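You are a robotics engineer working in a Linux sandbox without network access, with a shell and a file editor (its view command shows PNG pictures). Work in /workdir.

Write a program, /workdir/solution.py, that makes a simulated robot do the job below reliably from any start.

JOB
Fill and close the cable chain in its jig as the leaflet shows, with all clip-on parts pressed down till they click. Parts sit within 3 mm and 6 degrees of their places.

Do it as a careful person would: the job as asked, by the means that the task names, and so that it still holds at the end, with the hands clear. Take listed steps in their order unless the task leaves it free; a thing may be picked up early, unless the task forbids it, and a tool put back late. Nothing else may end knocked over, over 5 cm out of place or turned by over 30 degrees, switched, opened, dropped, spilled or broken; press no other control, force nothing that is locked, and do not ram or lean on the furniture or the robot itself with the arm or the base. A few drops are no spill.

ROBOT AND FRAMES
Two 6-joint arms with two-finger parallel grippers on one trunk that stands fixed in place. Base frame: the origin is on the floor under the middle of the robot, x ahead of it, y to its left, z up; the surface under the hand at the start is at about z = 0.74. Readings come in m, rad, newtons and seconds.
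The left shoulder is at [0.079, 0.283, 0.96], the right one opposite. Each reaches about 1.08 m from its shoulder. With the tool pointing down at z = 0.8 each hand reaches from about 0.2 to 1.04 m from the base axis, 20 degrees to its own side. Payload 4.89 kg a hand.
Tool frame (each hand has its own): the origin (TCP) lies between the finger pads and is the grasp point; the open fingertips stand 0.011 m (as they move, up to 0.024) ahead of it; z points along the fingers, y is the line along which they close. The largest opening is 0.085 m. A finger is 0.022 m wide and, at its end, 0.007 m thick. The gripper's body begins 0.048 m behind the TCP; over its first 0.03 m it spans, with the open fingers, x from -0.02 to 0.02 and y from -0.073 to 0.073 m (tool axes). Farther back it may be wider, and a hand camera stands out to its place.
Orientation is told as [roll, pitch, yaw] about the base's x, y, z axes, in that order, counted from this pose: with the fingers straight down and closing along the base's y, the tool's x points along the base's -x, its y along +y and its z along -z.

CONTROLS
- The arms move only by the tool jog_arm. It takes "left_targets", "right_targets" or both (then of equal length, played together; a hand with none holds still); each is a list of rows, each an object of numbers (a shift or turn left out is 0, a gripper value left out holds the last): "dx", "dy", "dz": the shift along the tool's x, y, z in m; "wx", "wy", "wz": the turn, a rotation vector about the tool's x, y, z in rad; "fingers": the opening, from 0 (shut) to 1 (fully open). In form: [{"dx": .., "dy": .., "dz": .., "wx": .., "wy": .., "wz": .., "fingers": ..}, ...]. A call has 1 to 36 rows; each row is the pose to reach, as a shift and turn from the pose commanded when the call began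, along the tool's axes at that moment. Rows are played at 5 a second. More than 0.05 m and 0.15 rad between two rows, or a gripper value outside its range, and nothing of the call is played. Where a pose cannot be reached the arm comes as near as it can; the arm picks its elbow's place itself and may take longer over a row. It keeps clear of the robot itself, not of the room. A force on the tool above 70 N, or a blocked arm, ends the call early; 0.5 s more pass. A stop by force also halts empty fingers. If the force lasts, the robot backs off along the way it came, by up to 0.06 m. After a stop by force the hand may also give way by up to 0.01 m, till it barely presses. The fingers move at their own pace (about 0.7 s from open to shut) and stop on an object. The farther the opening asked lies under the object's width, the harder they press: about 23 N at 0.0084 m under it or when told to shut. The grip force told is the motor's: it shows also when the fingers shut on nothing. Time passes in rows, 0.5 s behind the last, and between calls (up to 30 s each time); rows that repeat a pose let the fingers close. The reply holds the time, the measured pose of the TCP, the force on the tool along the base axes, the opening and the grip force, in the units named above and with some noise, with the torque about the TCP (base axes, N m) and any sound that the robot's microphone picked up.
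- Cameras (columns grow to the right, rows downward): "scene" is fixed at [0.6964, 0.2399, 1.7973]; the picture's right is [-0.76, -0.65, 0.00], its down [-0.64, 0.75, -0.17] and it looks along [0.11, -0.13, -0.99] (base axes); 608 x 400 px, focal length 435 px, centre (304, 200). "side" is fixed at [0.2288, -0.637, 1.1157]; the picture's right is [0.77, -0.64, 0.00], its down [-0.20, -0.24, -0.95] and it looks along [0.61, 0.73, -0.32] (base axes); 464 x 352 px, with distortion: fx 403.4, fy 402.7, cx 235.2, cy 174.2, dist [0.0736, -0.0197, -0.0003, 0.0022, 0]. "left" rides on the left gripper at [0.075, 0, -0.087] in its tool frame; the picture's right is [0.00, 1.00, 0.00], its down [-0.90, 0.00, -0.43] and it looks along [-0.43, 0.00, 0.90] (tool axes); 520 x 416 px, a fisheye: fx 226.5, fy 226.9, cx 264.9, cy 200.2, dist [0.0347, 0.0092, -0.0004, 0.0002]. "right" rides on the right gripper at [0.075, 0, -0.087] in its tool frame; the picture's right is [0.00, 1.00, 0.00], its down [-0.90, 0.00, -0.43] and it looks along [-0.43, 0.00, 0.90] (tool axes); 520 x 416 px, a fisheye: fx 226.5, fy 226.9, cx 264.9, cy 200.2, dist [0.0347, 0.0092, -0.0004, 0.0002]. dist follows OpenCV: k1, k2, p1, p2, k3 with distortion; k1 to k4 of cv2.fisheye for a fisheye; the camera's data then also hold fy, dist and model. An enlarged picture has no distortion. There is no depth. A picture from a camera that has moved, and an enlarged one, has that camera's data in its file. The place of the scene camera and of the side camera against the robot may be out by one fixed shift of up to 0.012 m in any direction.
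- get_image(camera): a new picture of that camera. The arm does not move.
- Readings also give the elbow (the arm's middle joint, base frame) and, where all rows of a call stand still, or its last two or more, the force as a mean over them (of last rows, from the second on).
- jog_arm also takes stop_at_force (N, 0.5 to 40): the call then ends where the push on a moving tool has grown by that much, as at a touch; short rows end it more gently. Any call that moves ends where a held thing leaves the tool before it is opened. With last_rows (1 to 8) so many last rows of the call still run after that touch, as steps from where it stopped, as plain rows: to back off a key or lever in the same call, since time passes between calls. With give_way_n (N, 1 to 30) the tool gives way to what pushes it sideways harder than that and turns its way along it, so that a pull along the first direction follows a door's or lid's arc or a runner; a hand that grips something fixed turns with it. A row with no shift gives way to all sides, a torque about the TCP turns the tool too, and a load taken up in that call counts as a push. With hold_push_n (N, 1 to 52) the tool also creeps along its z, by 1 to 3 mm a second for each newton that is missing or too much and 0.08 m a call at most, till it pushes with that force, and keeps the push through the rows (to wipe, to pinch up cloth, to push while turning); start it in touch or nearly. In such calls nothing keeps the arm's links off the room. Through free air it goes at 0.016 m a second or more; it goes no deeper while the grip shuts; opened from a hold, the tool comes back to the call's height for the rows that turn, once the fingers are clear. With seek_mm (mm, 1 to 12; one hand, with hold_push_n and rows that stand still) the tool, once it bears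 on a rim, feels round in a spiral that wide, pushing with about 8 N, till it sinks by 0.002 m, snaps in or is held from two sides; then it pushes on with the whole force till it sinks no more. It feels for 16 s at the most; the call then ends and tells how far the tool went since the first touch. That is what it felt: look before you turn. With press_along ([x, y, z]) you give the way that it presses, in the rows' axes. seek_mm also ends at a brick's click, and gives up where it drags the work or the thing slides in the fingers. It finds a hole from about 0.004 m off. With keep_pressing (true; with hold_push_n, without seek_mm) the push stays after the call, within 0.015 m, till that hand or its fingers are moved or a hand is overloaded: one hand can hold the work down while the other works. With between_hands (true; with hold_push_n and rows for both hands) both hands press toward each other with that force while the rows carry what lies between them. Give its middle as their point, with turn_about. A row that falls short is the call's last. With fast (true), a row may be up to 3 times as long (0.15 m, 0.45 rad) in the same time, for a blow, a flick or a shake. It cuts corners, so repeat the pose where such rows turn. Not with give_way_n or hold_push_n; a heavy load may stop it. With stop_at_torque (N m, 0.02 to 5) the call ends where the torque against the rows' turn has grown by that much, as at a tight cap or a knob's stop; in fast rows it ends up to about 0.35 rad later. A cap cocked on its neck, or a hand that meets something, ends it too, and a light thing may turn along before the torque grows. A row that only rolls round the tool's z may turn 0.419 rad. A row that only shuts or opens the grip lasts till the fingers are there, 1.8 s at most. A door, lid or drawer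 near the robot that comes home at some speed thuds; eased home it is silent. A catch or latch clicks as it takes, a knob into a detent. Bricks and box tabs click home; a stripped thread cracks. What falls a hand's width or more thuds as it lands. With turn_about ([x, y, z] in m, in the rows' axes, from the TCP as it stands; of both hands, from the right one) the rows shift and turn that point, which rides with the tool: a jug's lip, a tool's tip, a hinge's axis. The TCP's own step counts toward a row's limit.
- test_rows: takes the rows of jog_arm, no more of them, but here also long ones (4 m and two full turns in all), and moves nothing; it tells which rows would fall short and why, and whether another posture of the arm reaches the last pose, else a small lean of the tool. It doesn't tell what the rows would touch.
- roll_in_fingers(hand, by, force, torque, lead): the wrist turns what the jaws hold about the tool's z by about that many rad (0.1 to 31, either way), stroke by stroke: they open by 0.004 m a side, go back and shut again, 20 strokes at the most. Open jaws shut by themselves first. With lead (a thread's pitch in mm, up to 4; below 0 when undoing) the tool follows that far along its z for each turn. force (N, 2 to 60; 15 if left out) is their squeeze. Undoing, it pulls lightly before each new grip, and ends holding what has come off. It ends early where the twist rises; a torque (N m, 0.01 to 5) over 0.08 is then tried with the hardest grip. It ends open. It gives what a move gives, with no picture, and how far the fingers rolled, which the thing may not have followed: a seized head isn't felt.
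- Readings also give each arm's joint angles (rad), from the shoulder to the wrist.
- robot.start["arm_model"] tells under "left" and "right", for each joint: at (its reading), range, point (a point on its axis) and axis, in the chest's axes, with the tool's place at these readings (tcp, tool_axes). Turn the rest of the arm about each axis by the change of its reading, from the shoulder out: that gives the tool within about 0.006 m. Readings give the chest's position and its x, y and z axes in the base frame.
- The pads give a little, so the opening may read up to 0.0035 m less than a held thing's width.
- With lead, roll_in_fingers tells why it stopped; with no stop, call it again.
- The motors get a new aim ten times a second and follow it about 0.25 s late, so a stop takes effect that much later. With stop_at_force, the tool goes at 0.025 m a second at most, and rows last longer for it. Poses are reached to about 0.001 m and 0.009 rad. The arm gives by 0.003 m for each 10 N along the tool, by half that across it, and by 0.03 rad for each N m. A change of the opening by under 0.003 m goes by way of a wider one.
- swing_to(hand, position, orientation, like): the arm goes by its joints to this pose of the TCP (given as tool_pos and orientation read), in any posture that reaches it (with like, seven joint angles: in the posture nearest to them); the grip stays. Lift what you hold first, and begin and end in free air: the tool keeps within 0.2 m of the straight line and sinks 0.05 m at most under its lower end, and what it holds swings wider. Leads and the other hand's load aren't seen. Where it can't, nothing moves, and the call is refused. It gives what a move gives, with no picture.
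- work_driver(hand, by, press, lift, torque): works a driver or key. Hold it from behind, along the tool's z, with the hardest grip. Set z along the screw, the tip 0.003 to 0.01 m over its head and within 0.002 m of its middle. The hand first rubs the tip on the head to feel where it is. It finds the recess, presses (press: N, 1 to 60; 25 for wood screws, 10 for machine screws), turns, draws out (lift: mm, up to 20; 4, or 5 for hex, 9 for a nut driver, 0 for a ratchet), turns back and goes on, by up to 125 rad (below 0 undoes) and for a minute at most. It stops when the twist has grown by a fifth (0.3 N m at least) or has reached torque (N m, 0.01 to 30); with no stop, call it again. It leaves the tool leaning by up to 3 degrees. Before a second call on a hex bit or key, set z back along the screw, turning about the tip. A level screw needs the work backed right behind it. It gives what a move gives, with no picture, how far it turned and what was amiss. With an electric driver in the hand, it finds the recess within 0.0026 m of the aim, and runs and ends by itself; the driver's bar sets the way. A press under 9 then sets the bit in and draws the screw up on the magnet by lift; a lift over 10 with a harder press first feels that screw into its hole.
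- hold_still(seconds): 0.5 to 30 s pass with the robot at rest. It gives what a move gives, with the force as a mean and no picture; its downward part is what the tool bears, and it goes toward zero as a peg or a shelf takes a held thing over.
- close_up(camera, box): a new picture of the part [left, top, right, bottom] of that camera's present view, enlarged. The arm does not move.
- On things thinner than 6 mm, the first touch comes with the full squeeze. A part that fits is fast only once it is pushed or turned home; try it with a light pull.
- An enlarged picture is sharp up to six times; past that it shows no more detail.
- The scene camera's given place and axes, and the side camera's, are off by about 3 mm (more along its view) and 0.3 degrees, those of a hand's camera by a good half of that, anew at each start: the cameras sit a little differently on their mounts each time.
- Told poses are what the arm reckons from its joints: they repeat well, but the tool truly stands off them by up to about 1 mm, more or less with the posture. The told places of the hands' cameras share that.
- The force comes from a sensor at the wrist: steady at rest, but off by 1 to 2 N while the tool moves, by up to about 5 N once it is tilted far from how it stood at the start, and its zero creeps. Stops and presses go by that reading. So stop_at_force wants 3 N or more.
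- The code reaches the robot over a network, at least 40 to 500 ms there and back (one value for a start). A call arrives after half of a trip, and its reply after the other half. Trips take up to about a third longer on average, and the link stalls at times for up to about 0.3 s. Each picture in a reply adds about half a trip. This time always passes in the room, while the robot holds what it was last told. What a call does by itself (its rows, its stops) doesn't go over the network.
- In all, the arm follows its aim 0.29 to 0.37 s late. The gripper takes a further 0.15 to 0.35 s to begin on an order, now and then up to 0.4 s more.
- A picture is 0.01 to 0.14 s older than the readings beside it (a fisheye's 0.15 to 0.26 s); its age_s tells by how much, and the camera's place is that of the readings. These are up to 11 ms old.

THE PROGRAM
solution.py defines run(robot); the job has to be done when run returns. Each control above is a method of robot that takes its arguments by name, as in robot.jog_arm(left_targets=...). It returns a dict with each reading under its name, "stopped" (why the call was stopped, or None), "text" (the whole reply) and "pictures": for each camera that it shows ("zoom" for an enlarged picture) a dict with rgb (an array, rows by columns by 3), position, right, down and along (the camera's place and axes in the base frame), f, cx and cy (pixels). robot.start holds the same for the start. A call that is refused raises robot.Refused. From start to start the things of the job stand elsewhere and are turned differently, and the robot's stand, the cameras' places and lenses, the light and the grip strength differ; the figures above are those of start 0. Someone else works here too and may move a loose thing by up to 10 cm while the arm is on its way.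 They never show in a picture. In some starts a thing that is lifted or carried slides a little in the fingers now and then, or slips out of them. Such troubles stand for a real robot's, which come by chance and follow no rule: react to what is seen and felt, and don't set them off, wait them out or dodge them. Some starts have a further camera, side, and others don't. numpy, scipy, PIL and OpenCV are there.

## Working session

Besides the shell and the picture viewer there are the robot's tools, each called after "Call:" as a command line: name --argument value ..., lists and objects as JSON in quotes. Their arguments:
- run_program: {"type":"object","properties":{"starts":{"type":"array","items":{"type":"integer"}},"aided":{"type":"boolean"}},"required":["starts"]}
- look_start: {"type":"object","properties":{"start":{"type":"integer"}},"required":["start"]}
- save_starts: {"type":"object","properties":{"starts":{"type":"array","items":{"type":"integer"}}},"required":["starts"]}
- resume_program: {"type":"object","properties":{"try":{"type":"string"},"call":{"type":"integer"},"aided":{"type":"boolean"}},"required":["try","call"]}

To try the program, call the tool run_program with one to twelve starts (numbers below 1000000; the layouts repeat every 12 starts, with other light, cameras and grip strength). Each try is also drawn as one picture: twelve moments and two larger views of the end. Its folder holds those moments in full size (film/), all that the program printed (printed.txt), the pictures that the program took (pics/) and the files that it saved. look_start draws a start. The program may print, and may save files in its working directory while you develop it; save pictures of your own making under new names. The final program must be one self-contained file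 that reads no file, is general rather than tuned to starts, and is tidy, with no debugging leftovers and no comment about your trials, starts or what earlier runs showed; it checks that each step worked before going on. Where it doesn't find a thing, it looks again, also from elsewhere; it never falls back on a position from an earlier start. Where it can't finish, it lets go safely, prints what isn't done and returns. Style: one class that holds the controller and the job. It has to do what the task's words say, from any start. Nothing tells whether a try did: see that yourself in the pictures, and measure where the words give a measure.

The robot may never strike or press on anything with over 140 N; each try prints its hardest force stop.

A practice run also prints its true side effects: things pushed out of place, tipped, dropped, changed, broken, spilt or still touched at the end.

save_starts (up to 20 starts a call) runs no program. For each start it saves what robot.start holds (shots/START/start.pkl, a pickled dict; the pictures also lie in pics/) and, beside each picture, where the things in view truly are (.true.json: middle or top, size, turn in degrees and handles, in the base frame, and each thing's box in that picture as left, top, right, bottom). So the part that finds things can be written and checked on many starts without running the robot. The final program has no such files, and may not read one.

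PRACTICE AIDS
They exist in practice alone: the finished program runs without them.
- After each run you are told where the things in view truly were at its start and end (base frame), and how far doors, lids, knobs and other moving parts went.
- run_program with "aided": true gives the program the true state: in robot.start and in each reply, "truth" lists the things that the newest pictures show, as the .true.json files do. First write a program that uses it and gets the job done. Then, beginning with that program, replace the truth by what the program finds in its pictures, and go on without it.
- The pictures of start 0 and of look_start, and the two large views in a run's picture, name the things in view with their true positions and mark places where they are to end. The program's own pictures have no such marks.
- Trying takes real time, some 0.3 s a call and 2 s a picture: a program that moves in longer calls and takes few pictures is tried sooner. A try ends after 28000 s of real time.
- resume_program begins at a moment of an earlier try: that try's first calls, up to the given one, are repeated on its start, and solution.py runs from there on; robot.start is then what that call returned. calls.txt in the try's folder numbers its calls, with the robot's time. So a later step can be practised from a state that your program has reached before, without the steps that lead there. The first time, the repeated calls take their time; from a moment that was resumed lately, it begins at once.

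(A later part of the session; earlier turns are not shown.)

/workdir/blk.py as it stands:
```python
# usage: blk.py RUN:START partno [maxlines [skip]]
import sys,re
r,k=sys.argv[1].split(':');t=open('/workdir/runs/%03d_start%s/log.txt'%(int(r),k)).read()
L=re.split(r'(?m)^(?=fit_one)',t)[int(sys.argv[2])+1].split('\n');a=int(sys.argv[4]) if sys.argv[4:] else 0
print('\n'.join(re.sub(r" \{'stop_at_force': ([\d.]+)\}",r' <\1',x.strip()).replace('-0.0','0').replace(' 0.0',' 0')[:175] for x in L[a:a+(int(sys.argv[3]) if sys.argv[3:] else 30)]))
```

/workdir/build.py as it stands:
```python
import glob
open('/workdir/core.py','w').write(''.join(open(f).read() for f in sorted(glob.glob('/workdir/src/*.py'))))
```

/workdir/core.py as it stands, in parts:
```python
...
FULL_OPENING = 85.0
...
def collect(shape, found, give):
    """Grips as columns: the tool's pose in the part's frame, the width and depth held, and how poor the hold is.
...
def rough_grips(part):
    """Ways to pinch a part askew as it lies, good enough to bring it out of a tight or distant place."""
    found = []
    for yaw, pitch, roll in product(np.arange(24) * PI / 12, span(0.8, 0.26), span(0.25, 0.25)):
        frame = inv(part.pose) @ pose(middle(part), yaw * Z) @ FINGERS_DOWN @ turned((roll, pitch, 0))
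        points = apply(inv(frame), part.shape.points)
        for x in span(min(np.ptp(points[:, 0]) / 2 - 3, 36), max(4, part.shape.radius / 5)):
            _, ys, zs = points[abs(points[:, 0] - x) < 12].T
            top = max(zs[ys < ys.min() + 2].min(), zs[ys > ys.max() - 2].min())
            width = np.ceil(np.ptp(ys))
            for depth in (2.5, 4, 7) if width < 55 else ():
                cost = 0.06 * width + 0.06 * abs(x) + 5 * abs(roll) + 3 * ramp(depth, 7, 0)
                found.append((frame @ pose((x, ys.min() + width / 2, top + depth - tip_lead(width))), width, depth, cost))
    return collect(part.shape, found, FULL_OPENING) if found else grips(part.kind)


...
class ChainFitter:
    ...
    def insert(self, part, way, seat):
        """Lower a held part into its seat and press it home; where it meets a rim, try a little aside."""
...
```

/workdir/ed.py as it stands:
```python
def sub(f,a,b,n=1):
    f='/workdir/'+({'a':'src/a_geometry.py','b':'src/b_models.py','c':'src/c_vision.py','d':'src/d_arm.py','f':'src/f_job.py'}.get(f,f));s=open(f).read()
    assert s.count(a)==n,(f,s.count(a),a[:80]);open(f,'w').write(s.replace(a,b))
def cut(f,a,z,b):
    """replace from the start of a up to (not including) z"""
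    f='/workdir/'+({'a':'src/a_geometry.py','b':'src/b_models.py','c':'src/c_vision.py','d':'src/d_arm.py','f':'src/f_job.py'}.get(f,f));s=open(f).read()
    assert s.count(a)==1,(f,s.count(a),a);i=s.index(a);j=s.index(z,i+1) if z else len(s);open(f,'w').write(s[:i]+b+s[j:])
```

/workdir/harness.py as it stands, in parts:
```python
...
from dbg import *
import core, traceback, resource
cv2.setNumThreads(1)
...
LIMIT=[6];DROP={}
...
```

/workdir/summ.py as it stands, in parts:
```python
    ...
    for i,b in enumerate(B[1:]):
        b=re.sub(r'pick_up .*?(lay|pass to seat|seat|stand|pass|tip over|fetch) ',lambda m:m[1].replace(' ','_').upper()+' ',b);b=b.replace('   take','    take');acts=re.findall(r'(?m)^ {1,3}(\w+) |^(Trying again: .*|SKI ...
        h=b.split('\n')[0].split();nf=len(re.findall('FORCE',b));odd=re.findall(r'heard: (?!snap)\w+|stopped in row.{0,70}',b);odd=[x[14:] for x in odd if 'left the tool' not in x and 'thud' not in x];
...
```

```bash
cd /workdir && d=$(ls -d runs/018*); cut -c1-150 $d/log.txt | sed 's/^ *//' | awk '/refit/{n++; if(n>2)next} !/refit/{n=0} {print}' | tail -n +59 | grep -v "ERR?" | head -60
```

```text
refit#46 tray q0.60 m1232 [842.7 408.4 740.0][-0.0 0.0 -1.6] moved [-0.7 1.7 -0.0][0.0 0.0 -0.2] 
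match#47 comb q0.73 m238 [931.7 360.9 747.9][-0.0 -0.0 88.7] 1s ERR [-0.3 -0.1 -0.1] yaw -91.0 tilt 0
match#48 comb q0.81 m261 [932.9 404.9 747.9][-0.0 -0.0 88.7] 1s ERR [-0.1 -0.1 -0.1] yaw -91.0 tilt 0
pick_up separator fetch 26.3 c263
take separator right cost 2.3+3.2 w37.0/49.0 tilt 45 tip[5.0 6.8 16.3] c263
refit#50 separator q0.89 m67 [894.3 164.0 751.4][94.5 -0.0 -7.1] moved [-0.8 0.0 -0.0][0.0 -0.0 0.0] ERR [0.2 -0.3 -0.9] yaw -7.0 tilt 95
shut w35.1 F[-0.8 0.7 0.8]
set_down separator right cost 1.2+3.2 w37.0/49.0 tilt 45 tip[5.0 6.8 16.3] c271
c272 right [882.1 146.6 826.6][-0.4 44.6 179.7] F[-0.5 0.4 -1.7] w0.0  stopped in row 4 (right hand): the held thing left the tool; the commande
Trying again: the separator slipped out of the fingers.
check_chain c272
refit#51 chain q0.65 m2226 [869.9 94.3 750.1][1.6 -0.6 -90.4] moved [-0.8 -5.3 2.0][-0.6 -1.6 -0.3] 
advance separator  c277
match#52 separator q0.68 m90 [880.7 173.2 752.1][94.5 -0.0 87.9] 4s ERR [0.1 -0.5 -0.3] yaw 88.0 tilt 95
refit#53 cable rack q0.32 m-1357 [1015.5 125.6 740.0][0.0 -0.0 84.7] moved [-1.2 -0.5 0.0][0.0 0.0 0.4] 
match#54 separator q0.77 m57 [881.0 173.1 751.8][94.5 0.0 88.0] 2s ERR [0.5 -0.5 -0.6] yaw 88.0 tilt 95
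pick_up separator fetch 26.6 c285
take separator left cost 2.0+1.9 w23.0/35.0 tilt 30 tip[0.7 8.3 11.8] c285
refit#55 separator q0.55 m-3 [882.4 172.8 752.0][94.6 -0.0 88.0] moved [1.4 -0.3 0.2][0.0 0.0 -0.0] ERR [1.9 -0.8 -0.4] yaw 88.0 tilt 95
c290 left [883.3 173.1 781.2][0.1 -30.0 -0.5] F[1.2 -0.5 1.2] w34.7 {'stop_at_force': 4} FORCE
shut w0.0 F[1.4 -1.7 2.5]
Trying again: the fingers did not close on the separator as they should.
check_chain c292
refit#56 chain q0.53 m1086 [870.5 96.1 751.7][2.0 -0.5 -90.3] moved [-0.3 -3.5 3.5][-0.6 -2.0 -0.2] 
advance separator  c296
refit#57 cable rack q0.52 m-760 [1015.3 125.8 740.0][-0.0 -0.0 84.9] moved [-1.4 -0.3 -0.0][0.0 -0.0 0.7] 
match#58 separator q0.73 m104 [880.1 174.2 752.9][94.5 -0.0 87.6] 2s ERR [0.5 -0.5 0.6] yaw 88.0 tilt 95
pick_up separator fetch 27.4 c300
take separator left cost 1.1+3.0 w37.0/49.0 tilt 0 tip[-4.2 -2.2 18.2] c300
refit#59 separator q0.87 m61 [880.1 174.2 752.9][94.5 -0.0 87.7] moved [-0.0 0.0 -0.0][0.0 0.0 0.0] ERR [0.5 -0.5 0.6] yaw 88.0 tilt 95
shut w34.7 F[-0.2 -0.9 3.1]
set_down separator left cost 0.1+3.0 w37.0/49.0 tilt 0 tip[-4.2 -2.2 18.2] c307
review_hold left  c309
c314 left [754.4 -41.6 842.5][0.1 0.0 -21.4] F[0.5 0.4 -1.4] w8.2 {'stop_at_force': 3.5} FORCE
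advance separator  c316
survey  True  c324 t746 real518 cpu95 MB388
refit#74 bar rack q0.21 m-541 [800.1 -201.1 740.0][0.0 -0.0 0.3] moved [1.7 -0.6 0.0][0.0 0.0 0.7] 
match#75 crossbar q0.36 m147 [888.6 -139.1 739.3][0.0 -0.0 88.6] 1s ERR [-3.4 -0.1 -0.7] yaw 88.0 tilt 0
survey  True  c331 t766 real542 cpu100 MB388
match#77 separator q0.70 m27 [910.3 -90.3 775.0][-180.0 -0.0 162.2] 0s ERR [10.3 25.7 -11.5] yaw -17.0 tilt 3
match#80 separator q0.79 m31 [912.7 -91.0 775.0][-180.0 -0.0 161.3] 0s ERR [12.7 25.0 -11.5] yaw -17.0 tilt 3
refit#81 bar rack q0.27 m-299 [798.6 -199.1 740.0][0.0 -0.0 -1.6] moved [0.2 1.3 -0.0][-0.0 0.0 -1.2] 
match#82 crossbar q0.28 m60 [893.9 -133.5 744.1][9.6 -3.0 79.3] 1s ERR [2.9 5.0 4.1] yaw 88.0 tilt 0
match#83 separator q0.50 m50 [900.1 -115.6 752.0][0.0 -0.0 166.0] 2s ERR [0.1 0.4 0.5] yaw -17.0 tilt 3
survey  True  c341 t785 real566 cpu105 MB388
Trying again: the separator is nowhere to be seen.
check_chain c348
refit#86 chain q0.01 m-4888 [869.5 100.0 750.1][-0.1 -0.2 -90.1] moved [-0.6 0.3 2.0][-0.2 0.1 -0.0] 
match#87 chain q0.11 m-3605 [903.2 48.6 748.0][0.0 -0.0 78.1] 1s 
refit#88 chain q0.11 m-3938 [903.5 48.2 751.0][-5.3 0.3 -102.4] moved [0.1 -0.5 3.0][0.2 -0.5 -0.5] 
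refit#89 chain q0.09 m-3912 [903.2 48.0 751.3][0.4 0.5 -101.6] moved [-0.2 -0.8 3.3][0.4 -0.5 0.2] 
advance separator  c353
refit#98 bar rack q0.27 m-89 [803.1 -200.4 740.0][0.0 -0.0 1.1] moved [4.7 0.0 0.0][0.0 0.0 1.5] 
survey  True  c361 t836 real630 cpu120 MB388
refit#102 bar rack q0.30 m-364 [799.4 -200.2 740.0][0.0 -0.0 -0.9] moved [1.0 0.3 -0.0][-0.0 0.0 -0.4] 
match#103 crossbar q0.45 m205 [892.1 -139.1 739.5][0.0 0.0 88.7] 1s ERR [0.1 -0.1 -0.5] yaw 88.0 tilt 0
survey  True  c368 t854 real658 cpu125 MB388
match#105 separator q0.57 m30 [903.8 -123.3 744.4][94.5 -0.0 156.3] 0s ERR [10.8 8.7 -26.0] yaw -17.0 tilt 3
match#107 separator q0.79 m31 [912.7 -91.0 775.0][-180.0 -0.0 161.2] 0s ERR [12.7 25.0 -11.5] yaw -17.0 tilt 3
refit#108 bar rack q0.12 m-1112 [799.3 -202.3 740.0][0.0 -0.0 1.2] moved [0.9 -1.9 0.0][0.0 0.0 1.6] 
```

```bash
cd /workdir && python - <<'E'
from ed import *
sub('d','collect(part.shape, found, FULL_OPENING)','collect(part.shape, found, 8)')
sub('harness.py',"import core, traceback, resource","import core, traceback, resource, warnings; warnings.filterwarnings('ignore','Gimbal')")
sub('summ.py',"acts=re.findall","b=re.sub(r'(?m)^  File.*','',b);acts=re.findall")
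E
python build.py
cat > solution.py <<'E'
import sys; sys.path.insert(0,'/workdir')
import harness
harness.DROP.update(separator=.0,bracket=.7,comb=.7,cable=.5,crossbar=.4,marker=1)
harness.LIMIT[0]=8
from harness import run
E
```

```text
(no output)
```

Call:
run_program --starts '[12,13,14,17,20,21]' --aided true

```text
start 12: the program ran to its end; ended at 2204 s after 906 calls; force stops 0; side effects: none; picture: runs/019_start12/film.png
truly, at the start (base frame, m): strain relief comb middle [0.933, 0.405, 0.766], turned -91.0 degrees; strain relief comb middle [0.932, 0.361, 0.766], turned -91.0 degrees; orange cable length middle [0.984, 0.13, 0.763], turned -96.0 degrees; green cable length middle [1.016, 0.126, 0.761], turned -96.0 degrees; grey cable length middle [1.048, 0.123, 0.762], turned -96.0 degrees; separator middle [0.736, 0.442, 0.768], turned -91.0 degrees; separator middle [0.734, 0.378, 0.768], turned -91.0 degrees; separator middle [0.776, 0.441, 0.768], turned -91.0 degrees; separator middle [0.774, 0.377, 0.768], turned -91.0 degrees; separator middle [0.816, 0.44, 0.768], turned -91.0 degrees; separator middle [0.814, 0.376, 0.768], turned -91.0 degrees; black end bracket middle [0.726, 0.162, 0.758], turned -108.0 degrees; blue end bracket middle [0.701, 0.054, 0.758], turned -113.0 degrees; crossbar middle [0.696, -0.2, 0.758], turned 0.0 degrees; crossbar middle [1.006, -0.145, 0.746], turned 146.0 degrees; crossbar middle [0.889, -0.128, 0.746], turned 88.0 degrees
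truly, at the end (base frame, m): strain relief comb middle [0.868, -0.06, 0.77], turned -90.0 degrees; strain relief comb middle [0.87, 0.26, 0.77], turned -90.0 degrees; orange cable length middle [0.896, 0.1, 0.762], turned -91.0 degrees; green cable length middle [0.869, 0.101, 0.76], turned -90.0 degrees; grey cable length middle [0.843, 0.099, 0.761], turned -90.0 degrees; separator middle [0.857, 0.1, 0.766], turned 89.0 degrees; separator middle [0.857, 0.2, 0.766], turned -91.0 degrees; separator middle [0.883, 0.1, 0.766], turned 89.0 degrees; separator middle [0.856, 0.0, 0.766], turned 90.0 degrees; separator middle [0.883, 0.2, 0.766], turned 90.0 degrees; separator middle [0.882, 0.0, 0.766], turned -91.0 degrees; black end bracket middle [0.871, 0.254, 0.767], turned -90.0 degrees; blue end bracket middle [0.869, -0.054, 0.767], turned -90.0 degrees; crossbar middle [0.87, 0.15, 0.784], turned -91.0 degrees; crossbar middle [0.87, 0.2, 0.784], turned 90.0 degrees; crossbar middle [0.869, 0.0, 0.784], turned 90.0 degrees

start 13: the program ran to its end; ended at 1759 s after 707 calls; force stops 0; side effects: none; picture: runs/019_start13/film.png
truly, at the start (base frame, m): strain relief comb middle [0.876, 0.147, 0.766], turned -88.0 degrees; strain relief comb middle [0.878, 0.103, 0.766], turned -88.0 degrees; orange cable length middle [0.998, -0.113, 0.763], turned -90.0 degrees; green cable length middle [1.03, -0.113, 0.761], turned -90.0 degrees; grey cable length middle [1.062, -0.113, 0.762], turned -90.0 degrees; separator middle [0.677, 0.171, 0.768], turned -88.0 degrees; separator middle [0.68, 0.107, 0.768], turned -88.0 degrees; separator middle [0.717, 0.173, 0.768], turned -88.0 degrees; separator middle [0.72, 0.109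, 0.768], turned -88.0 degrees; separator middle [0.757, 0.175, 0.768], turned -88.0 degrees; separator middle [0.76, 0.111, 0.768], turned -88.0 degrees; black end bracket middle [0.755, -0.116, 0.758], turned -6.0 degrees; blue end bracket middle [0.706, -0.241, 0.758], turned 69.0 degrees; crossbar middle [0.699, -0.417, 0.756], turned 169.0 degrees; crossbar middle [0.748, -0.45, 0.758], turned 0.0 degrees; crossbar middle [1.054, -0.367, 0.746], turned 31.0 degrees
truly, at the end (base frame, m): strain relief comb middle [0.869, -0.31, 0.77], turned -90.0 degrees; strain relief comb middle [0.87, 0.01, 0.77], turned -90.0 degrees; orange cable length middle [0.896, -0.15, 0.762], turned -90.0 degrees; green cable length middle [0.868, -0.15, 0.76], turned 90.0 degrees; grey cable length middle [0.844, -0.15, 0.761], turned 90.0 degrees; separator middle [0.882, -0.15, 0.766], turned -90.0 degrees; separator middle [0.882, -0.05, 0.766], turned -90.0 degrees; separator middle [0.856, -0.05, 0.766], turned -90.0 degrees; separator middle [0.882, -0.25, 0.766], turned -90.0 degrees; separator middle [0.856, -0.15, 0.766], turned 90.0 degrees; separator middle [0.856, -0.25, 0.766], turned -90.0 degrees; black end bracket middle [0.87, 0.004, 0.767], turned -90.0 degrees; blue end bracket middle [0.869, -0.304, 0.767], turned -90.0 degrees; crossbar middle [0.869, -0.1, 0.784], turned 90.0 degrees; crossbar middle [0.869, -0.2, 0.784], turned 90.0 degrees; crossbar middle [0.869, -0.15, 0.784], turned -90.0 degrees

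start 14: the program ran to its end; ended at 3313 s after 1435 calls; force stops 0; side effects: none; picture: runs/019_start14/film.png
truly, at the start (base frame, m): strain relief comb middle [0.889, 0.425, 0.766], turned -91.0 degrees; strain relief comb middle [0.889, 0.381, 0.766], turned -91.0 degrees; orange cable length middle [0.994, 0.138, 0.763], turned -87.0 degrees; green cable length middle [1.026, 0.14, 0.761], turned -87.0 degrees; grey cable length middle [1.058, 0.141, 0.762], turned -87.0 degrees; separator middle [0.692, 0.458, 0.768], turned -91.0 degrees; separator middle [0.691, 0.394, 0.768], turned -91.0 degrees; separator middle [0.732, 0.458, 0.768], turned -91.0 degrees; separator middle [0.731, 0.394, 0.768], turned -91.0 degrees; separator middle [0.772, 0.458, 0.768], turned -91.0 degrees; separator middle [0.771, 0.394, 0.768], turned -91.0 degrees; black end bracket middle [0.742, 0.187, 0.758], turned -148.0 degrees; blue end bracket middle [0.682, 0.027, 0.758], turned -123.0 degrees; crossbar middle [0.775, -0.073, 0.746], turned -165.0 degrees; crossbar middle [0.634, -0.184, 0.746], turned 1.0 degrees; crossbar middle [1.026, -0.175, 0.746], turned 45.0 degrees
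truly, at the end (base frame, m): strain relief comb middle [0.871, 0.26, 0.77], turned -90.0 degrees; strain relief comb middle [0.871, -0.06, 0.77], turned 90.0 degrees; orange cable length middle [0.898, 0.101, 0.762], turned -90.0 degrees; green cable length middle [0.868, 0.1, 0.76], turned -90.0 degrees; grey cable length middle [0.873, 0.103, 0.769], turned -90.0 degrees; separator middle [0.858, 0.1, 0.766], turned 90.0 degrees; separator middle [0.884, 0.2, 0.766], turned 90.0 degrees; separator middle [0.858, 0.2, 0.766], turned 90.0 degrees; separator middle [0.858, 0.0, 0.766], turned 90.0 degrees; separator middle [0.884, 0.1, 0.766], turned 90.0 degrees; separator middle [0.884, 0.0, 0.766], turned -90.0 degrees; black end bracket middle [0.871, 0.254, 0.767], turned -90.0 degrees; blue end bracket middle [0.871, -0.054, 0.767], turned -90.0 degrees; crossbar middle [0.77, -0.075, 0.746], turned -169.0 degrees; crossbar middle [0.851, 0.165, 0.782], turned 100.0 degrees; crossbar middle [0.669, 0.001, 0.746], turned 67.0 degrees

start 17: the program ran to its end; ended at 2671 s after 1000 calls; force stops 0; side effects: none; picture: runs/019_start17/film.png
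truly, at the start (base frame, m): strain relief comb middle [0.91, 0.394, 0.766], turned -86.0 degrees; strain relief comb middle [0.913, 0.35, 0.766], turned -86.0 degrees; orange cable length middle [0.991, 0.093, 0.763], turned -96.0 degrees; green cable length middle [1.023, 0.09, 0.761], turned -96.0 degrees; grey cable length middle [1.055, 0.086, 0.762], turned -96.0 degrees; separator middle [0.711, 0.412, 0.768], turned -86.0 degrees; separator middle [0.715, 0.349, 0.768], turned -86.0 degrees; separator middle [0.751, 0.415, 0.768], turned -86.0 degrees; separator middle [0.755, 0.351, 0.768], turned -86.0 degrees; separator middle [0.79, 0.418, 0.768], turned -86.0 degrees; separator middle [0.795, 0.354, 0.768], turned -86.0 degrees; black end bracket middle [0.782, 0.529, 0.758], turned -122.0 degrees; blue end bracket middle [0.683, 0.116, 0.758], turned -64.0 degrees; crossbar middle [0.911, -0.142, 0.75], turned 96.0 degrees; crossbar middle [0.699, -0.03, 0.746], turned 174.0 degrees; crossbar middle [0.789, -0.112, 0.746], turned 80.0 degrees
truly, at the end (base frame, m): strain relief comb middle [0.87, -0.06, 0.77], turned 90.0 degrees; strain relief comb middle [0.871, 0.26, 0.77], turned -90.0 degrees; orange cable length middle [0.896, 0.1, 0.762], turned -90.0 degrees; green cable length middle [0.873, 0.1, 0.76], turned -90.0 degrees; grey cable length middle [0.844, 0.101, 0.761], turned -90.0 degrees; separator middle [0.858, 0.2, 0.766], turned 90.0 degrees; separator middle [0.884, 0.0, 0.766], turned -90.0 degrees; separator middle [0.884, 0.1, 0.766], turned 90.0 degrees; separator middle [0.858, 0.0, 0.766], turned 90.0 degrees; separator middle [0.858, 0.1, 0.766], turned 90.0 degrees; separator middle [0.884, 0.2, 0.766], turned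 90.0 degrees; black end bracket middle [0.871, 0.254, 0.767], turned -90.0 degrees; blue end bracket middle [0.87, -0.054, 0.767], turned -91.0 degrees; crossbar middle [0.871, 0.0, 0.791], turned 90.0 degrees; crossbar middle [0.871, 0.1, 0.784], turned -90.0 degrees; crossbar middle [0.871, 0.2, 0.784], turned 90.0 degrees

start 20: the program ran to its end; ended at 2904 s after 1185 calls; force stops 0; side effects: fill chain was pushed out of place; picture: runs/019_start20/film.png
truly, at the start (base frame, m): strain relief comb middle [0.883, 0.144, 0.766], turned -79.0 degrees; strain relief comb middle [0.891, 0.1, 0.766], turned -79.0 degrees; orange cable length middle [0.996, -0.038, 0.762], turned 93.0 degrees; green cable length middle [1.029, -0.144, 0.761], turned -90.0 degrees; grey cable length middle [1.061, -0.143, 0.762], turned -90.0 degrees; separator middle [0.682, 0.139, 0.768], turned -79.0 degrees; separator middle [0.694, 0.076, 0.768], turned -79.0 degrees; separator middle [0.721, 0.146, 0.768], turned -79.0 degrees; separator middle [0.733, 0.083, 0.768], turned -79.0 degrees; separator middle [0.761, 0.153, 0.768], turned -79.0 degrees; separator middle [0.772, 0.09, 0.768], turned -79.0 degrees; black end bracket middle [0.676, -0.159, 0.758], turned -164.0 degrees; blue end bracket middle [0.653, -0.293, 0.758], turned -173.0 degrees; crossbar middle [0.658, -0.572, 0.746], turned 71.0 degrees; crossbar middle [0.844, -0.545, 0.746], turned -101.0 degrees; crossbar middle [0.931, -0.47, 0.755], turned -63.0 degrees
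truly, at the end (base frame, m): strain relief comb middle [0.912, -0.072, 0.777], turned 158.0 degrees; strain relief comb middle [0.616, 0.049, 0.773], turned -22.0 degrees; orange cable length middle [0.839, -0.014, 0.77], turned -23.0 degrees; green cable length middle [0.827, -0.039, 0.764], turned -23.0 degrees; grey cable length middle [0.803, -0.057, 0.762], turned -22.0 degrees; separator middle [0.769, 0.001, 0.772], turned -22.0 degrees; separator middle [0.862, -0.036, 0.773], turned -22.0 degrees; separator middle [0.759, -0.022, 0.769], turned -22.0 degrees; separator middle [0.852, -0.06, 0.77], turned -22.0 degrees; separator middle [0.667, 0.015, 0.767], turned -23.0 degrees; separator middle [0.676, 0.039, 0.771], turned 158.0 degrees; black end bracket middle [0.622, 0.048, 0.769], turned -22.0 degrees; blue end bracket middle [0.906, -0.069, 0.773], turned -22.0 degrees; crossbar middle [0.717, 0.006, 0.788], turned -22.0 degrees; crossbar middle [0.856, -0.051, 0.79], turned -22.0 degrees; crossbar middle [0.86, -0.245, 0.756], turned -135.0 degrees

start 21: the program ran to its end; ended at 1551 s after 673 calls; force stops 0; side effects: none; picture: runs/019_start21/film.png
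truly, at the start (base frame, m): strain relief comb middle [0.954, 0.218, 0.766], turned -112.0 degrees; strain relief comb middle [0.937, 0.177, 0.766], turned -112.0 degrees; orange cable length middle [0.971, -0.105, 0.763], turned -86.0 degrees; green cable length middle [1.002, -0.102, 0.761], turned -86.0 degrees; grey cable length middle [1.034, -0.1, 0.762], turned -86.0 degrees; separator middle [0.782, 0.322, 0.768], turned -112.0 degrees; separator middle [0.758, 0.263, 0.768], turned -112.0 degrees; separator middle [0.819, 0.307, 0.768], turned -112.0 degrees; separator middle [0.795, 0.248, 0.768], turned -112.0 degrees; separator middle [0.856, 0.292, 0.768], turned -112.0 degrees; separator middle [0.832, 0.233, 0.768], turned -112.0 degrees; black end bracket middle [0.697, -0.064, 0.758], turned -176.0 degrees; blue end bracket middle [0.713, -0.276, 0.758], turned 115.0 degrees; crossbar middle [0.925, -0.323, 0.746], turned 96.0 degrees; crossbar middle [0.725, -0.552, 0.746], turned 160.0 degrees; crossbar middle [0.716, -0.171, 0.746], turned -125.0 degrees
truly, at the end (base frame, m): strain relief comb middle [0.87, 0.06, 0.77], turned -90.0 degrees; strain relief comb middle [0.87, -0.26, 0.77], turned -90.0 degrees; orange cable length middle [0.898, -0.101, 0.762], turned -90.0 degrees; green cable length middle [0.869, -0.101, 0.76], turned -90.0 degrees; grey cable length middle [0.845, -0.1, 0.761], turned -90.0 degrees; separator middle [0.857, 0.0, 0.766], turned 90.0 degrees; separator middle [0.857, -0.2, 0.766], turned 90.0 degrees; separator middle [0.883, 0.0, 0.766], turned -90.0 degrees; separator middle [0.883, -0.2, 0.766], turned -89.0 degrees; separator middle [0.857, -0.1, 0.766], turned -90.0 degrees; separator middle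 [0.883, -0.1, 0.766], turned -90.0 degrees; black end bracket middle [0.87, 0.054, 0.766], turned -90.0 degrees; blue end bracket middle [0.87, -0.254, 0.766], turned -90.0 degrees; crossbar middle [0.87, -0.2, 0.784], turned 90.0 degrees; crossbar middle [0.87, -0.05, 0.784], turned -90.0 degrees; crossbar middle [0.87, 0.0, 0.784], turned -90.0 degrees
```

```bash
cd /workdir; python summ.py 19 | sed 's/SEAT insert DROPPED ! slipped out of/DROP/' | cut -c1-420
```

```text
== 12 layout 0 19 parts c859 t2094 real2468 cpu338 MB465 | The chain is filled and closed.
   0 separator c39 F2 cost0 | SEAT insert
   1 separator c61 F2 cost0 | SEAT insert review_hold
   2 separator c96 F1 cost2 | SEAT insert ! slipped out of | SEAT insert
   3 separator c135 F2 cost3 | SEAT insert ! slipped out of | FETCH set_down | PASS_TO_SEAT hand_over insert
   4 separator c205 F2 cost0 | SEAT insert
   6 black bracket c246 F1 cost1 | DROP | SEAT insert
   7 blue bracket c290 F1 cost1 | SEAT insert |
   8 comb c319 F3 cost2 | DROP | PASS_TO_SEAT hand_over insert review_hold
   9 comb c385 F2 cost0 | DROP | SEAT insert
   10 orange cable c432 F0 cost0 | DROP | survey push_along |
   11 green cable c480 F0 cost5 | LAY insert DROPPED ! slipped out of | survey LAY insert | push_along |
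   14 crossbar c608 F2 cost3 | DROP | PASS_TO_SEAT hand_over ! slipped out of | PASS hand_over set_down | SEAT insert
   15 crossbar c701 F1 cost5 | DROP | PASS_TO_SEAT hand_over insert
   16 crossbar c755 F1 cost4 | DROP | FETCH ! did not close on | PASS_TO_SEAT hand_over insert
   18 marker c859 F1 cost3 | DROP | SEAT insert
== 13 layout 1 19 parts c664 t1630 real1675 cpu222 MB444 | The chain is filled and closed.
   6 black bracket c155 F1 cost1 | SEAT ! is no longer where it was | DROP | SEAT insert
   8 comb c241 F2 cost1 | DROP | PASS_TO_SEAT hand_over insert
   10 orange cable c319 F0 cost0 | DROP | survey SEAT insert |
   11 green cable c377 F0 cost2 | LAY insert DROPPED ! slipped out of | survey SEAT insert |
   14 crossbar c487 F2 cost1 | DROP | SEAT insert
   15 crossbar c527 F1 cost2 | DROP | SEAT insert
   16 crossbar c566 F2 cost4 | FETCH set_down | DROP | SEAT insert
   17 crossbar c635 F2 cost1 | SEAT insert review_hold
   18 marker c664 F1 cost4 | DROP | SEAT insert
== 14 layout 2 16 parts c1068 t2637 real3196 cpu492 MB447 | ABORT
   0 separator c39 F1 cost0 | SEAT insert ! slipped out of | SEAT insert
   5 separator c162 F1 cost2 | SEAT insert ! slipped out of | PASS_TO_SEAT hand_over insert
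   7 blue bracket c238 F1 cost1 | DROP | SEAT insert ! slipped out of | SEAT insert
   9 comb c327 F2 cost2 | DROP | SEAT insert
   11 green cable c406 F0 cost2 | LAY insert DROPPED ! slipped out of | survey LAY insert |
   12 grey cable c462 F0 cost2 | survey DROP | survey survey survey ! is nowhere to be seen | survey survey survey ! is nowhere to be seen | survey survey survey ! is nowhere to be seen | survey survey survey ! is nowhere to be seen | survey survey survey ! is nowhere to be seen | survey survey survey ! is nowhere to be seen | survey survey survey ! is nowhere to be seen SKIP
   13 crossbar c839 F3 cost2 | DROP | SEAT insert review_hold
   14 crossbar c894 F2 cost2 | DROP | PASS_TO_SEAT ! did not close on | PASS ! did not close on | PASS_TO_SEAT ! met something on their way down to | PASS ! did not close on | PASS_TO_SEAT ! met something on their way down to | PASS ! did not close on | PASS_TO_SEAT ! did not close on SKIP
   15 crossbar c1068 F48 cost5 | SEAT insert review_hold ! does not go into its seat set_down | SEAT insert review_hold ! does not go into its seat set_down | SEAT insert review_hold ! does not go into its seat set_down | STAND set_down | SEAT insert review_hold ! does not go into its seat set_down | STAND set_down | SEAT insert review_hold ! does not go into its seat set_down | STAND set_down SKIP
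== 17 layout 5 19 parts c918 t2463 real3066 cpu553 MB427 | The chain is filled and closed.
   6 black bracket c158 F1 cost1 | DROP | SEAT insert
   7 blue bracket c198 F2 cost1 | DROP | SEAT insert
   8 comb c248 F1 cost2 | DROP | PASS_TO_SEAT hand_over insert
   9 comb c302 F3 cost6 | DROP | survey survey survey ! is nowhere to be seen | PASS_TO_SEAT hand_over insert
   10 orange cable c399 F0 cost4 | DROP | survey SEAT insert |
   11 green cable c457 F0 cost2 | LAY insert DROPPED ! slipped out of | survey
   12 grey cable c491 F0 cost2 | DROP | survey SEAT insert |
   15 crossbar c591 F2 cost2 | DROP | survey survey survey nudge | survey survey nudge | survey survey survey nudge !no fingertip gets at | survey survey PASS_TO_SEAT hand_over insert
   17 crossbar c879 F1 cost1 | DROP | SEAT insert
   18 marker c918 F3 cost2 | DROP | PASS_TO_SEAT hand_over insert review_hold
== 20 layout 8 19 parts c1150 t2862 real3993 cpu1096 MB423 | ABORT
   3 separator c98 F1 cost1 | SEAT insert ! slipped out of | PASS_TO_SEAT hand_over insert review_hold
   6 black bracket c203 F1 cost1 | DROP | SEAT insert |
   7 blue bracket c248 F2 cost1 | clear_away STAND set_down | DROP | SEAT insert
   8 comb c309 F2 cost2 | DROP | PASS_TO_SEAT hand_over insert
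   14 crossbar c508 F1 cost1 | DROP | PASS_TO_SEAT hand_over insert
   15 crossbar c563 F2 cost1 | SEAT ! is no longer where it was | DROP | STAND set_down | SEAT insert
   16 crossbar c653 F1 cost5 | DROP | nudge !no fingertip gets at | FETCH set_down review_hold | survey survey nudge !no fingertip gets at | survey survey nudge !no fingertip gets at | nudge !no fingertip gets at | nudge !no fingertip gets at | nudge !no fingertip gets at SKIP
   17 crossbar c794 F0 cost1 | DROP | nudge !no fingertip gets at | nudge !no fingertip gets at | nudge !no fingertip gets at | nudge !no fingertip gets at | nudge !no fingertip gets at | nudge !no fingertip gets at | nudge !no fingertip gets at SKIP
   18 marker c870 F1 cost5 | DROP | SEAT insert | nudge !no fingertip gets at | FETCH set_down | survey survey ! is nowhere to be seen | survey survey ! is nowhere to be seen | survey survey ! is nowhere to be seen | survey survey ! is nowhere to be seen SKIP
== 21 layout 9 19 parts c637 t1467 real1566 cpu215 MB418 | The chain is filled and closed.
   4 separator c116 F1 cost1 | SEAT insert review_hold
   9 comb c228 F2 cost0 | STAND set_down | DROP | press_home |
   10 orange cable c279 F0 cost5 | DROP | survey SEAT insert |
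   11 green cable c336 F0 cost2 | LAY insert | push_along |
   13 crossbar c416 F1 cost1 | DROP | PASS_TO_SEAT hand_over insert
   14 crossbar c475 F1 cost2 | DROP | PASS_TO_SEAT hand_over insert
   15 crossbar c535 F2 cost2 | DROP | PASS_TO_SEAT hand_over insert
   16 crossbar c596 F2 cost2 | SEAT insert
   18 marker c637 F1 cost0 | DROP | press_home |
```

```bash
cd /workdir && cat > b2.sh <<'E'
#!/bin/bash
python blk.py $1 $2 1000 | cut -c1-${4:-150} | awk '/refit/{n++; if(n>'${5:-3}')next} !/refit/{n=0} {print}' | sed -n "$3p"
E
chmod +x b2.sh; ./b2.sh 19:17 17 '10,40'; echo; ./b2.sh 19:17 15 '1,500' | tail -22; echo;  ./b2.sh 19:20 18 '10,50'
```

```text
Trying again: the crossbar slipped out of the fingers.
check_chain c891
refit#476 chain q0.81 m1249 [869.0 100.1 748.2][0.3 0 -89.8] moved [-0.8 0.5 0.3][0.0 -0.2 0.2]
advance crossbar  c895
match#477 crossbar q0.80 m465 [708.9 -31.9 739.9][0 0 167.6] 4s ERR [-0.1 0.1 0] yaw 168.0 tilt 0
match#478 crossbar q0.80 m413 [708.7 -31.8 740.0][0 0 167.6] 1s ERR [-0.3 0.2 0.1] yaw 168.0 tilt 0
pick_up crossbar seat 3.5 c903
take crossbar left cost 0.4+0.5 w19.8/31.8 tilt 15 tip[0.0 4.5 7.9] c903
refit#479 crossbar q0.88 m162 [709.0 -31.5 740.0][-0.1 0 167.6] moved [0.3 0.2 0][0.1 0 0] ERR [0.0 0.5 0.1] yaw 168.0 tilt 0
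shut w20.1 F[1.7 0.3 0.4]
insert crossbar left cost 0.4+0.5 w19.8/24.8 tilt 15 tip[0.0 4.5 7.9]  c910
refit#480 crossbar q0.79 m133 [869.0 100.0 820.9][0.1 0.1 -89.7] moved [0.2 0 -0.9][-0.1 0.2 -0.2] ERR [-1.0 -0.1 1.0] yaw -90.0 tilt 1
refit#481 crossbar q0.76 m123 [870.2 99.3 792.7][-0.1 -0.4 -89.8] moved [0.2 0 -0.7][-0.1 0.1 -0.2] ERR [-0.8 0.3 0.8] yaw -90.0 tilt 1
refit#482 chain q0.82 m322 [869.4 100.2 747.8][0.1 0 -89.8] moved [-0.4 0.6 -0.2][0 -0.1 0.2]
c915 left [867.9 99.9 808.1][0.1 -15.1 0] F[1.0 0.9 0.7] w20.1 <5 heard: snap FORCE
ended at [-0.3 -0.8 1.5][-0.1 0.1 0.2] clicked True
refit#483 chain q0.80 m348 [869.4 99.9 747.8][0.1 0 -89.8] moved [-0.3 0.4 -0.1][-0.1 -0.1 0.2]
refit#484 crossbar q0.76 m138 [869.7 100.0 777.7][0.2 0 -89.8] moved [0.0 0.4 0.8][0 -0.2 0.2] ERR [-0.3 0 -0.2] yaw -90.0 tilt 0
MISFIT crossbar [0 0.4 0.9] 0.1


match#455 crossbar q0.14 m-124 [587.7 270.7 749.9][160.5 90.0 160.4] 0s ERR?
refit#456 bar rack q0.90 m265 [755.6 -205.2 740.0][0 0 3.0] moved [0.0 -0.3 0][0.0 0 -0.2]
match#457 crossbar q0.72 m265 [887.1 -86.9 783.8][147.8 -1.9 153.7] 3s ERR [-1.7 -2.9 6.6] yaw 152.0 tilt 32
pick_up crossbar pass to seat 8.8 c832
take crossbar right cost 0.2+1.1 w19.8/31.8 tilt 3 tip[0.0 42.8 11.2] c832
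refit#458 crossbar q0.68 m80 [887.6 -86.3 783.7][-147.8 1.9 -26.3] moved [0.6 0.5 -0.1][0.0 0 0] ERR [-1.1 -2.4 6.6] yaw 152.0 tilt 32
shut w20.1 F[0.3 1.3 0.8]
hand_over crossbar pass to seat 8.8 c839
refit#459 crossbar q0.76 m114 [667.9 99.6 900.6][-88.4 0.6 12.0] moved [0.2 -0.2 1.6][-0.2 1.2 -0.2] ERR [1.7 -6.4 -0.2] yaw -169.0 tilt 90
refit#460 crossbar q0.63 m149 [667.8 99.8 900.4][-88.5 0.8 11.9] moved [-0.1 0.1 -0.2][-0.2 0.2 -0.1] ERR [1.5 -6.3 -0.4] yaw -169.0 tilt 90
shut w20.1 F[2.9 0 1.0]
insert crossbar left cost 1.7+0.3 w19.8/24.8 tilt 45 tip[0.0 7.7 7.1]  c851
refit#461 crossbar q0.79 m165 [870.1 -0.9 819.9][0.1 0 -90.2] moved [-0.4 0 1.3][-0.1 0.1 0.1] ERR [0.0 0.1 -8.1] yaw 90.0 tilt 178
refit#462 crossbar q0.79 m164 [869.6 -1.0 794.0][1.2 -0.1 -90.3] moved [-0.5 0 0.4][-0.2 1.2 0.2] ERR [-0.5 0 -7.0] yaw 90.0 tilt 178
refit#463 chain q0.84 m157 [869.1 99.4 748.2][0.1 0 -89.6] moved [-0.7 -0.2 0.3][0 -0.1 0.3]
c856 left [861.1 -0.3 804.2][-0.1 44.2 -179.5] F[-0.4 1.2 2.0] w20.1 <5 FORCE
c857 left [861.0 -0.7 802.5][0.1 44.6 -179.3] F[-0.2 1.5 2.5] w20.1 <12 FORCE
ended at [0.2 0.1 1.1][0.8 -0.1 0.3] clicked False
refit#464 chain q0.85 m152 [868.8 99.2 748.4][0.1 -0.1 -89.7] moved [-0.9 -0.3 0.4][-0.1 -0.1 0.3]
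refit#465 crossbar q0.77 m140 [869.9 -0.6 778.2][0.0 0 -89.7] moved [0.1 -0.2 1.2][0.0 0 0.3] ERR [-0.1 0.4 -6.8] yaw 90.0 tilt 180
MISFIT crossbar [-0.1 0.6 0.6] 0.1


Trying again: the marker slipped out of the fingers.
check_chain c882
refit#587 chain q0.13 m-2350 [870.5 -151.0 747.6][0.1 -0.2 -90.5] moved [0.4 -0.7 -0.9][-0.2 -0.1 -0.4]
match#588 chain q0.19 m-2195 [837.5 -101.0 748.0][0 0 95.1] 1s
refit#589 chain q0.20 m-2237 [837.6 -100.6 748.1][-5.4 0.1 -84.8] moved [-0.1 0.3 0.1][0.2 -0.3 0.1]
refit#590 chain q0.22 m-1865 [838.7 -100.2 745.1][2.1 1.5 -84.6] moved [0.4 0.2 -2.9][1.7 -2.0 0.2]
refit#591 chain q0.18 m-2348 [839.3 -101.0 748.2][7.4 0.6 -84.4] moved [1.2 -0.3 0.1][0.7 -1.6 0.5]
advance marker  c886
match#598 marker q0.91 m117 [779.5 -106.1 740.1][0.0 0 33.4] 3s
match#599 marker q0.79 m101 [779.6 -106.1 740.0][0 0 33.6] 1s
pick_up marker seat 2.2 c894
take marker right cost 0+0.0 w15.4/27.4 tilt 0 tip[-0.5 0 8.0] c894
refit#600 marker q0.91 m54 [779.5 -105.9 740.0][0.0 0 -146.4] moved [-0.1 0.2 0][0 0 0.1]
shut w15.1 F[0.0 0.9 0.2]
insert marker right cost 0.1+0.0 w15.4/20.4 tilt 0 tip[-0.5 0 8.0]  c901
refit#601 marker q0.98 m44 [829.3 -124.9 818.6][0.0 -2.0 -90.3] moved [-1.0 -0.2 1.0][0.2 2.2 -0.1]
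refit#602 marker q0.96 m44 [829.2 -125.2 799.0][0.2 0.2 -89.9] moved [-1.1 -0.2 1.0][0.1 2.1 -0.1]
refit#603 chain q0.07 m-869 [870.3 -150.7 748.7][0.0 0 -90.1] moved [0.3 -0.5 0.2][0.0 0 0]
ended at [-0.6 0 -19.4][-0.4 0 0.2] clicked False
refit#604 chain q0.10 m-768 [871.6 -150.8 747.9][0 0 -90.0] moved [1.6 -0.6 -0.6][0 0 0.1]
refit#605 marker q0.16 m-40 [830.2 -125.9 780.5][0.1 0 -90.0] moved [1.4 -0.8 0][0.0 -0.1 0.1]
advance marker  c910
match#606 marker q0.87 m62 [829.0 -126.7 746.5][0.0 0 88.7] 1s
nudge marker c914
Trying again: no fingertip gets at the marker.
check_chain c914
refit#607 chain q0.13 m-2185 [871.0 -151.6 748.2][-0.1 -0.2 -89.6] moved [1.0 -1.3 -0.3][-0.2 0.1 0.5]
match#608 chain q0.20 m-2331 [846.4 -100.7 748.0][0.0 0 95.1] 1s
refit#609 chain q0.20 m-2488 [847.5 -101.5 748.4][-3.2 0 -84.3] moved [0.2 -0.9 0.4][0.2 -2.5 0.6]
refit#610 chain q0.19 m-2673 [846.4 -101.7 749.6][-0.1 -0.4 -84.5] moved [0.1 -0.9 1.6][-0.4 0 0.4]
refit#611 chain q0.18 m-2503 [846.8 -101.4 747.9][5.7 -0.8 -85.2] moved [0.4 -0.4 -0.1][-0.8 -0.1 -0.3]
advance marker  c918
match#618 marker q0.75 m51 [828.3 -126.5 747.0][0 0 88.3] 2s
pick_up marker fetch 22.0 c922
take marker left cost 2.4+2.8 w23.0/35.0 tilt 45 tip[0.6 -12.3 10.6] c922
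refit#619 marker q1.00 m27 [828.6 -127.0 747.0][0 0 -91.7] moved [0.3 -0.5 0][0.0 0 0]
shut w22.0 F[-0.7 -0.5 -0.2]
set_down marker left cost 1.2+2.8 w23.0/35.0 tilt 45 tip[0.6 -12.3 10.6] c930
refit#620 marker q1.00 m54 [669.4 -9.8 818.5][-0.9 0.2 122.8] moved [-0.5 0.3 0.8][0.1 -0.8 0.1]
c934 left [694.0 6.7 815.1][0.1 45.4 34.4] F[0.4 2.7 3.3] w22.0 <3.5 FORCE
advance marker  c936
```

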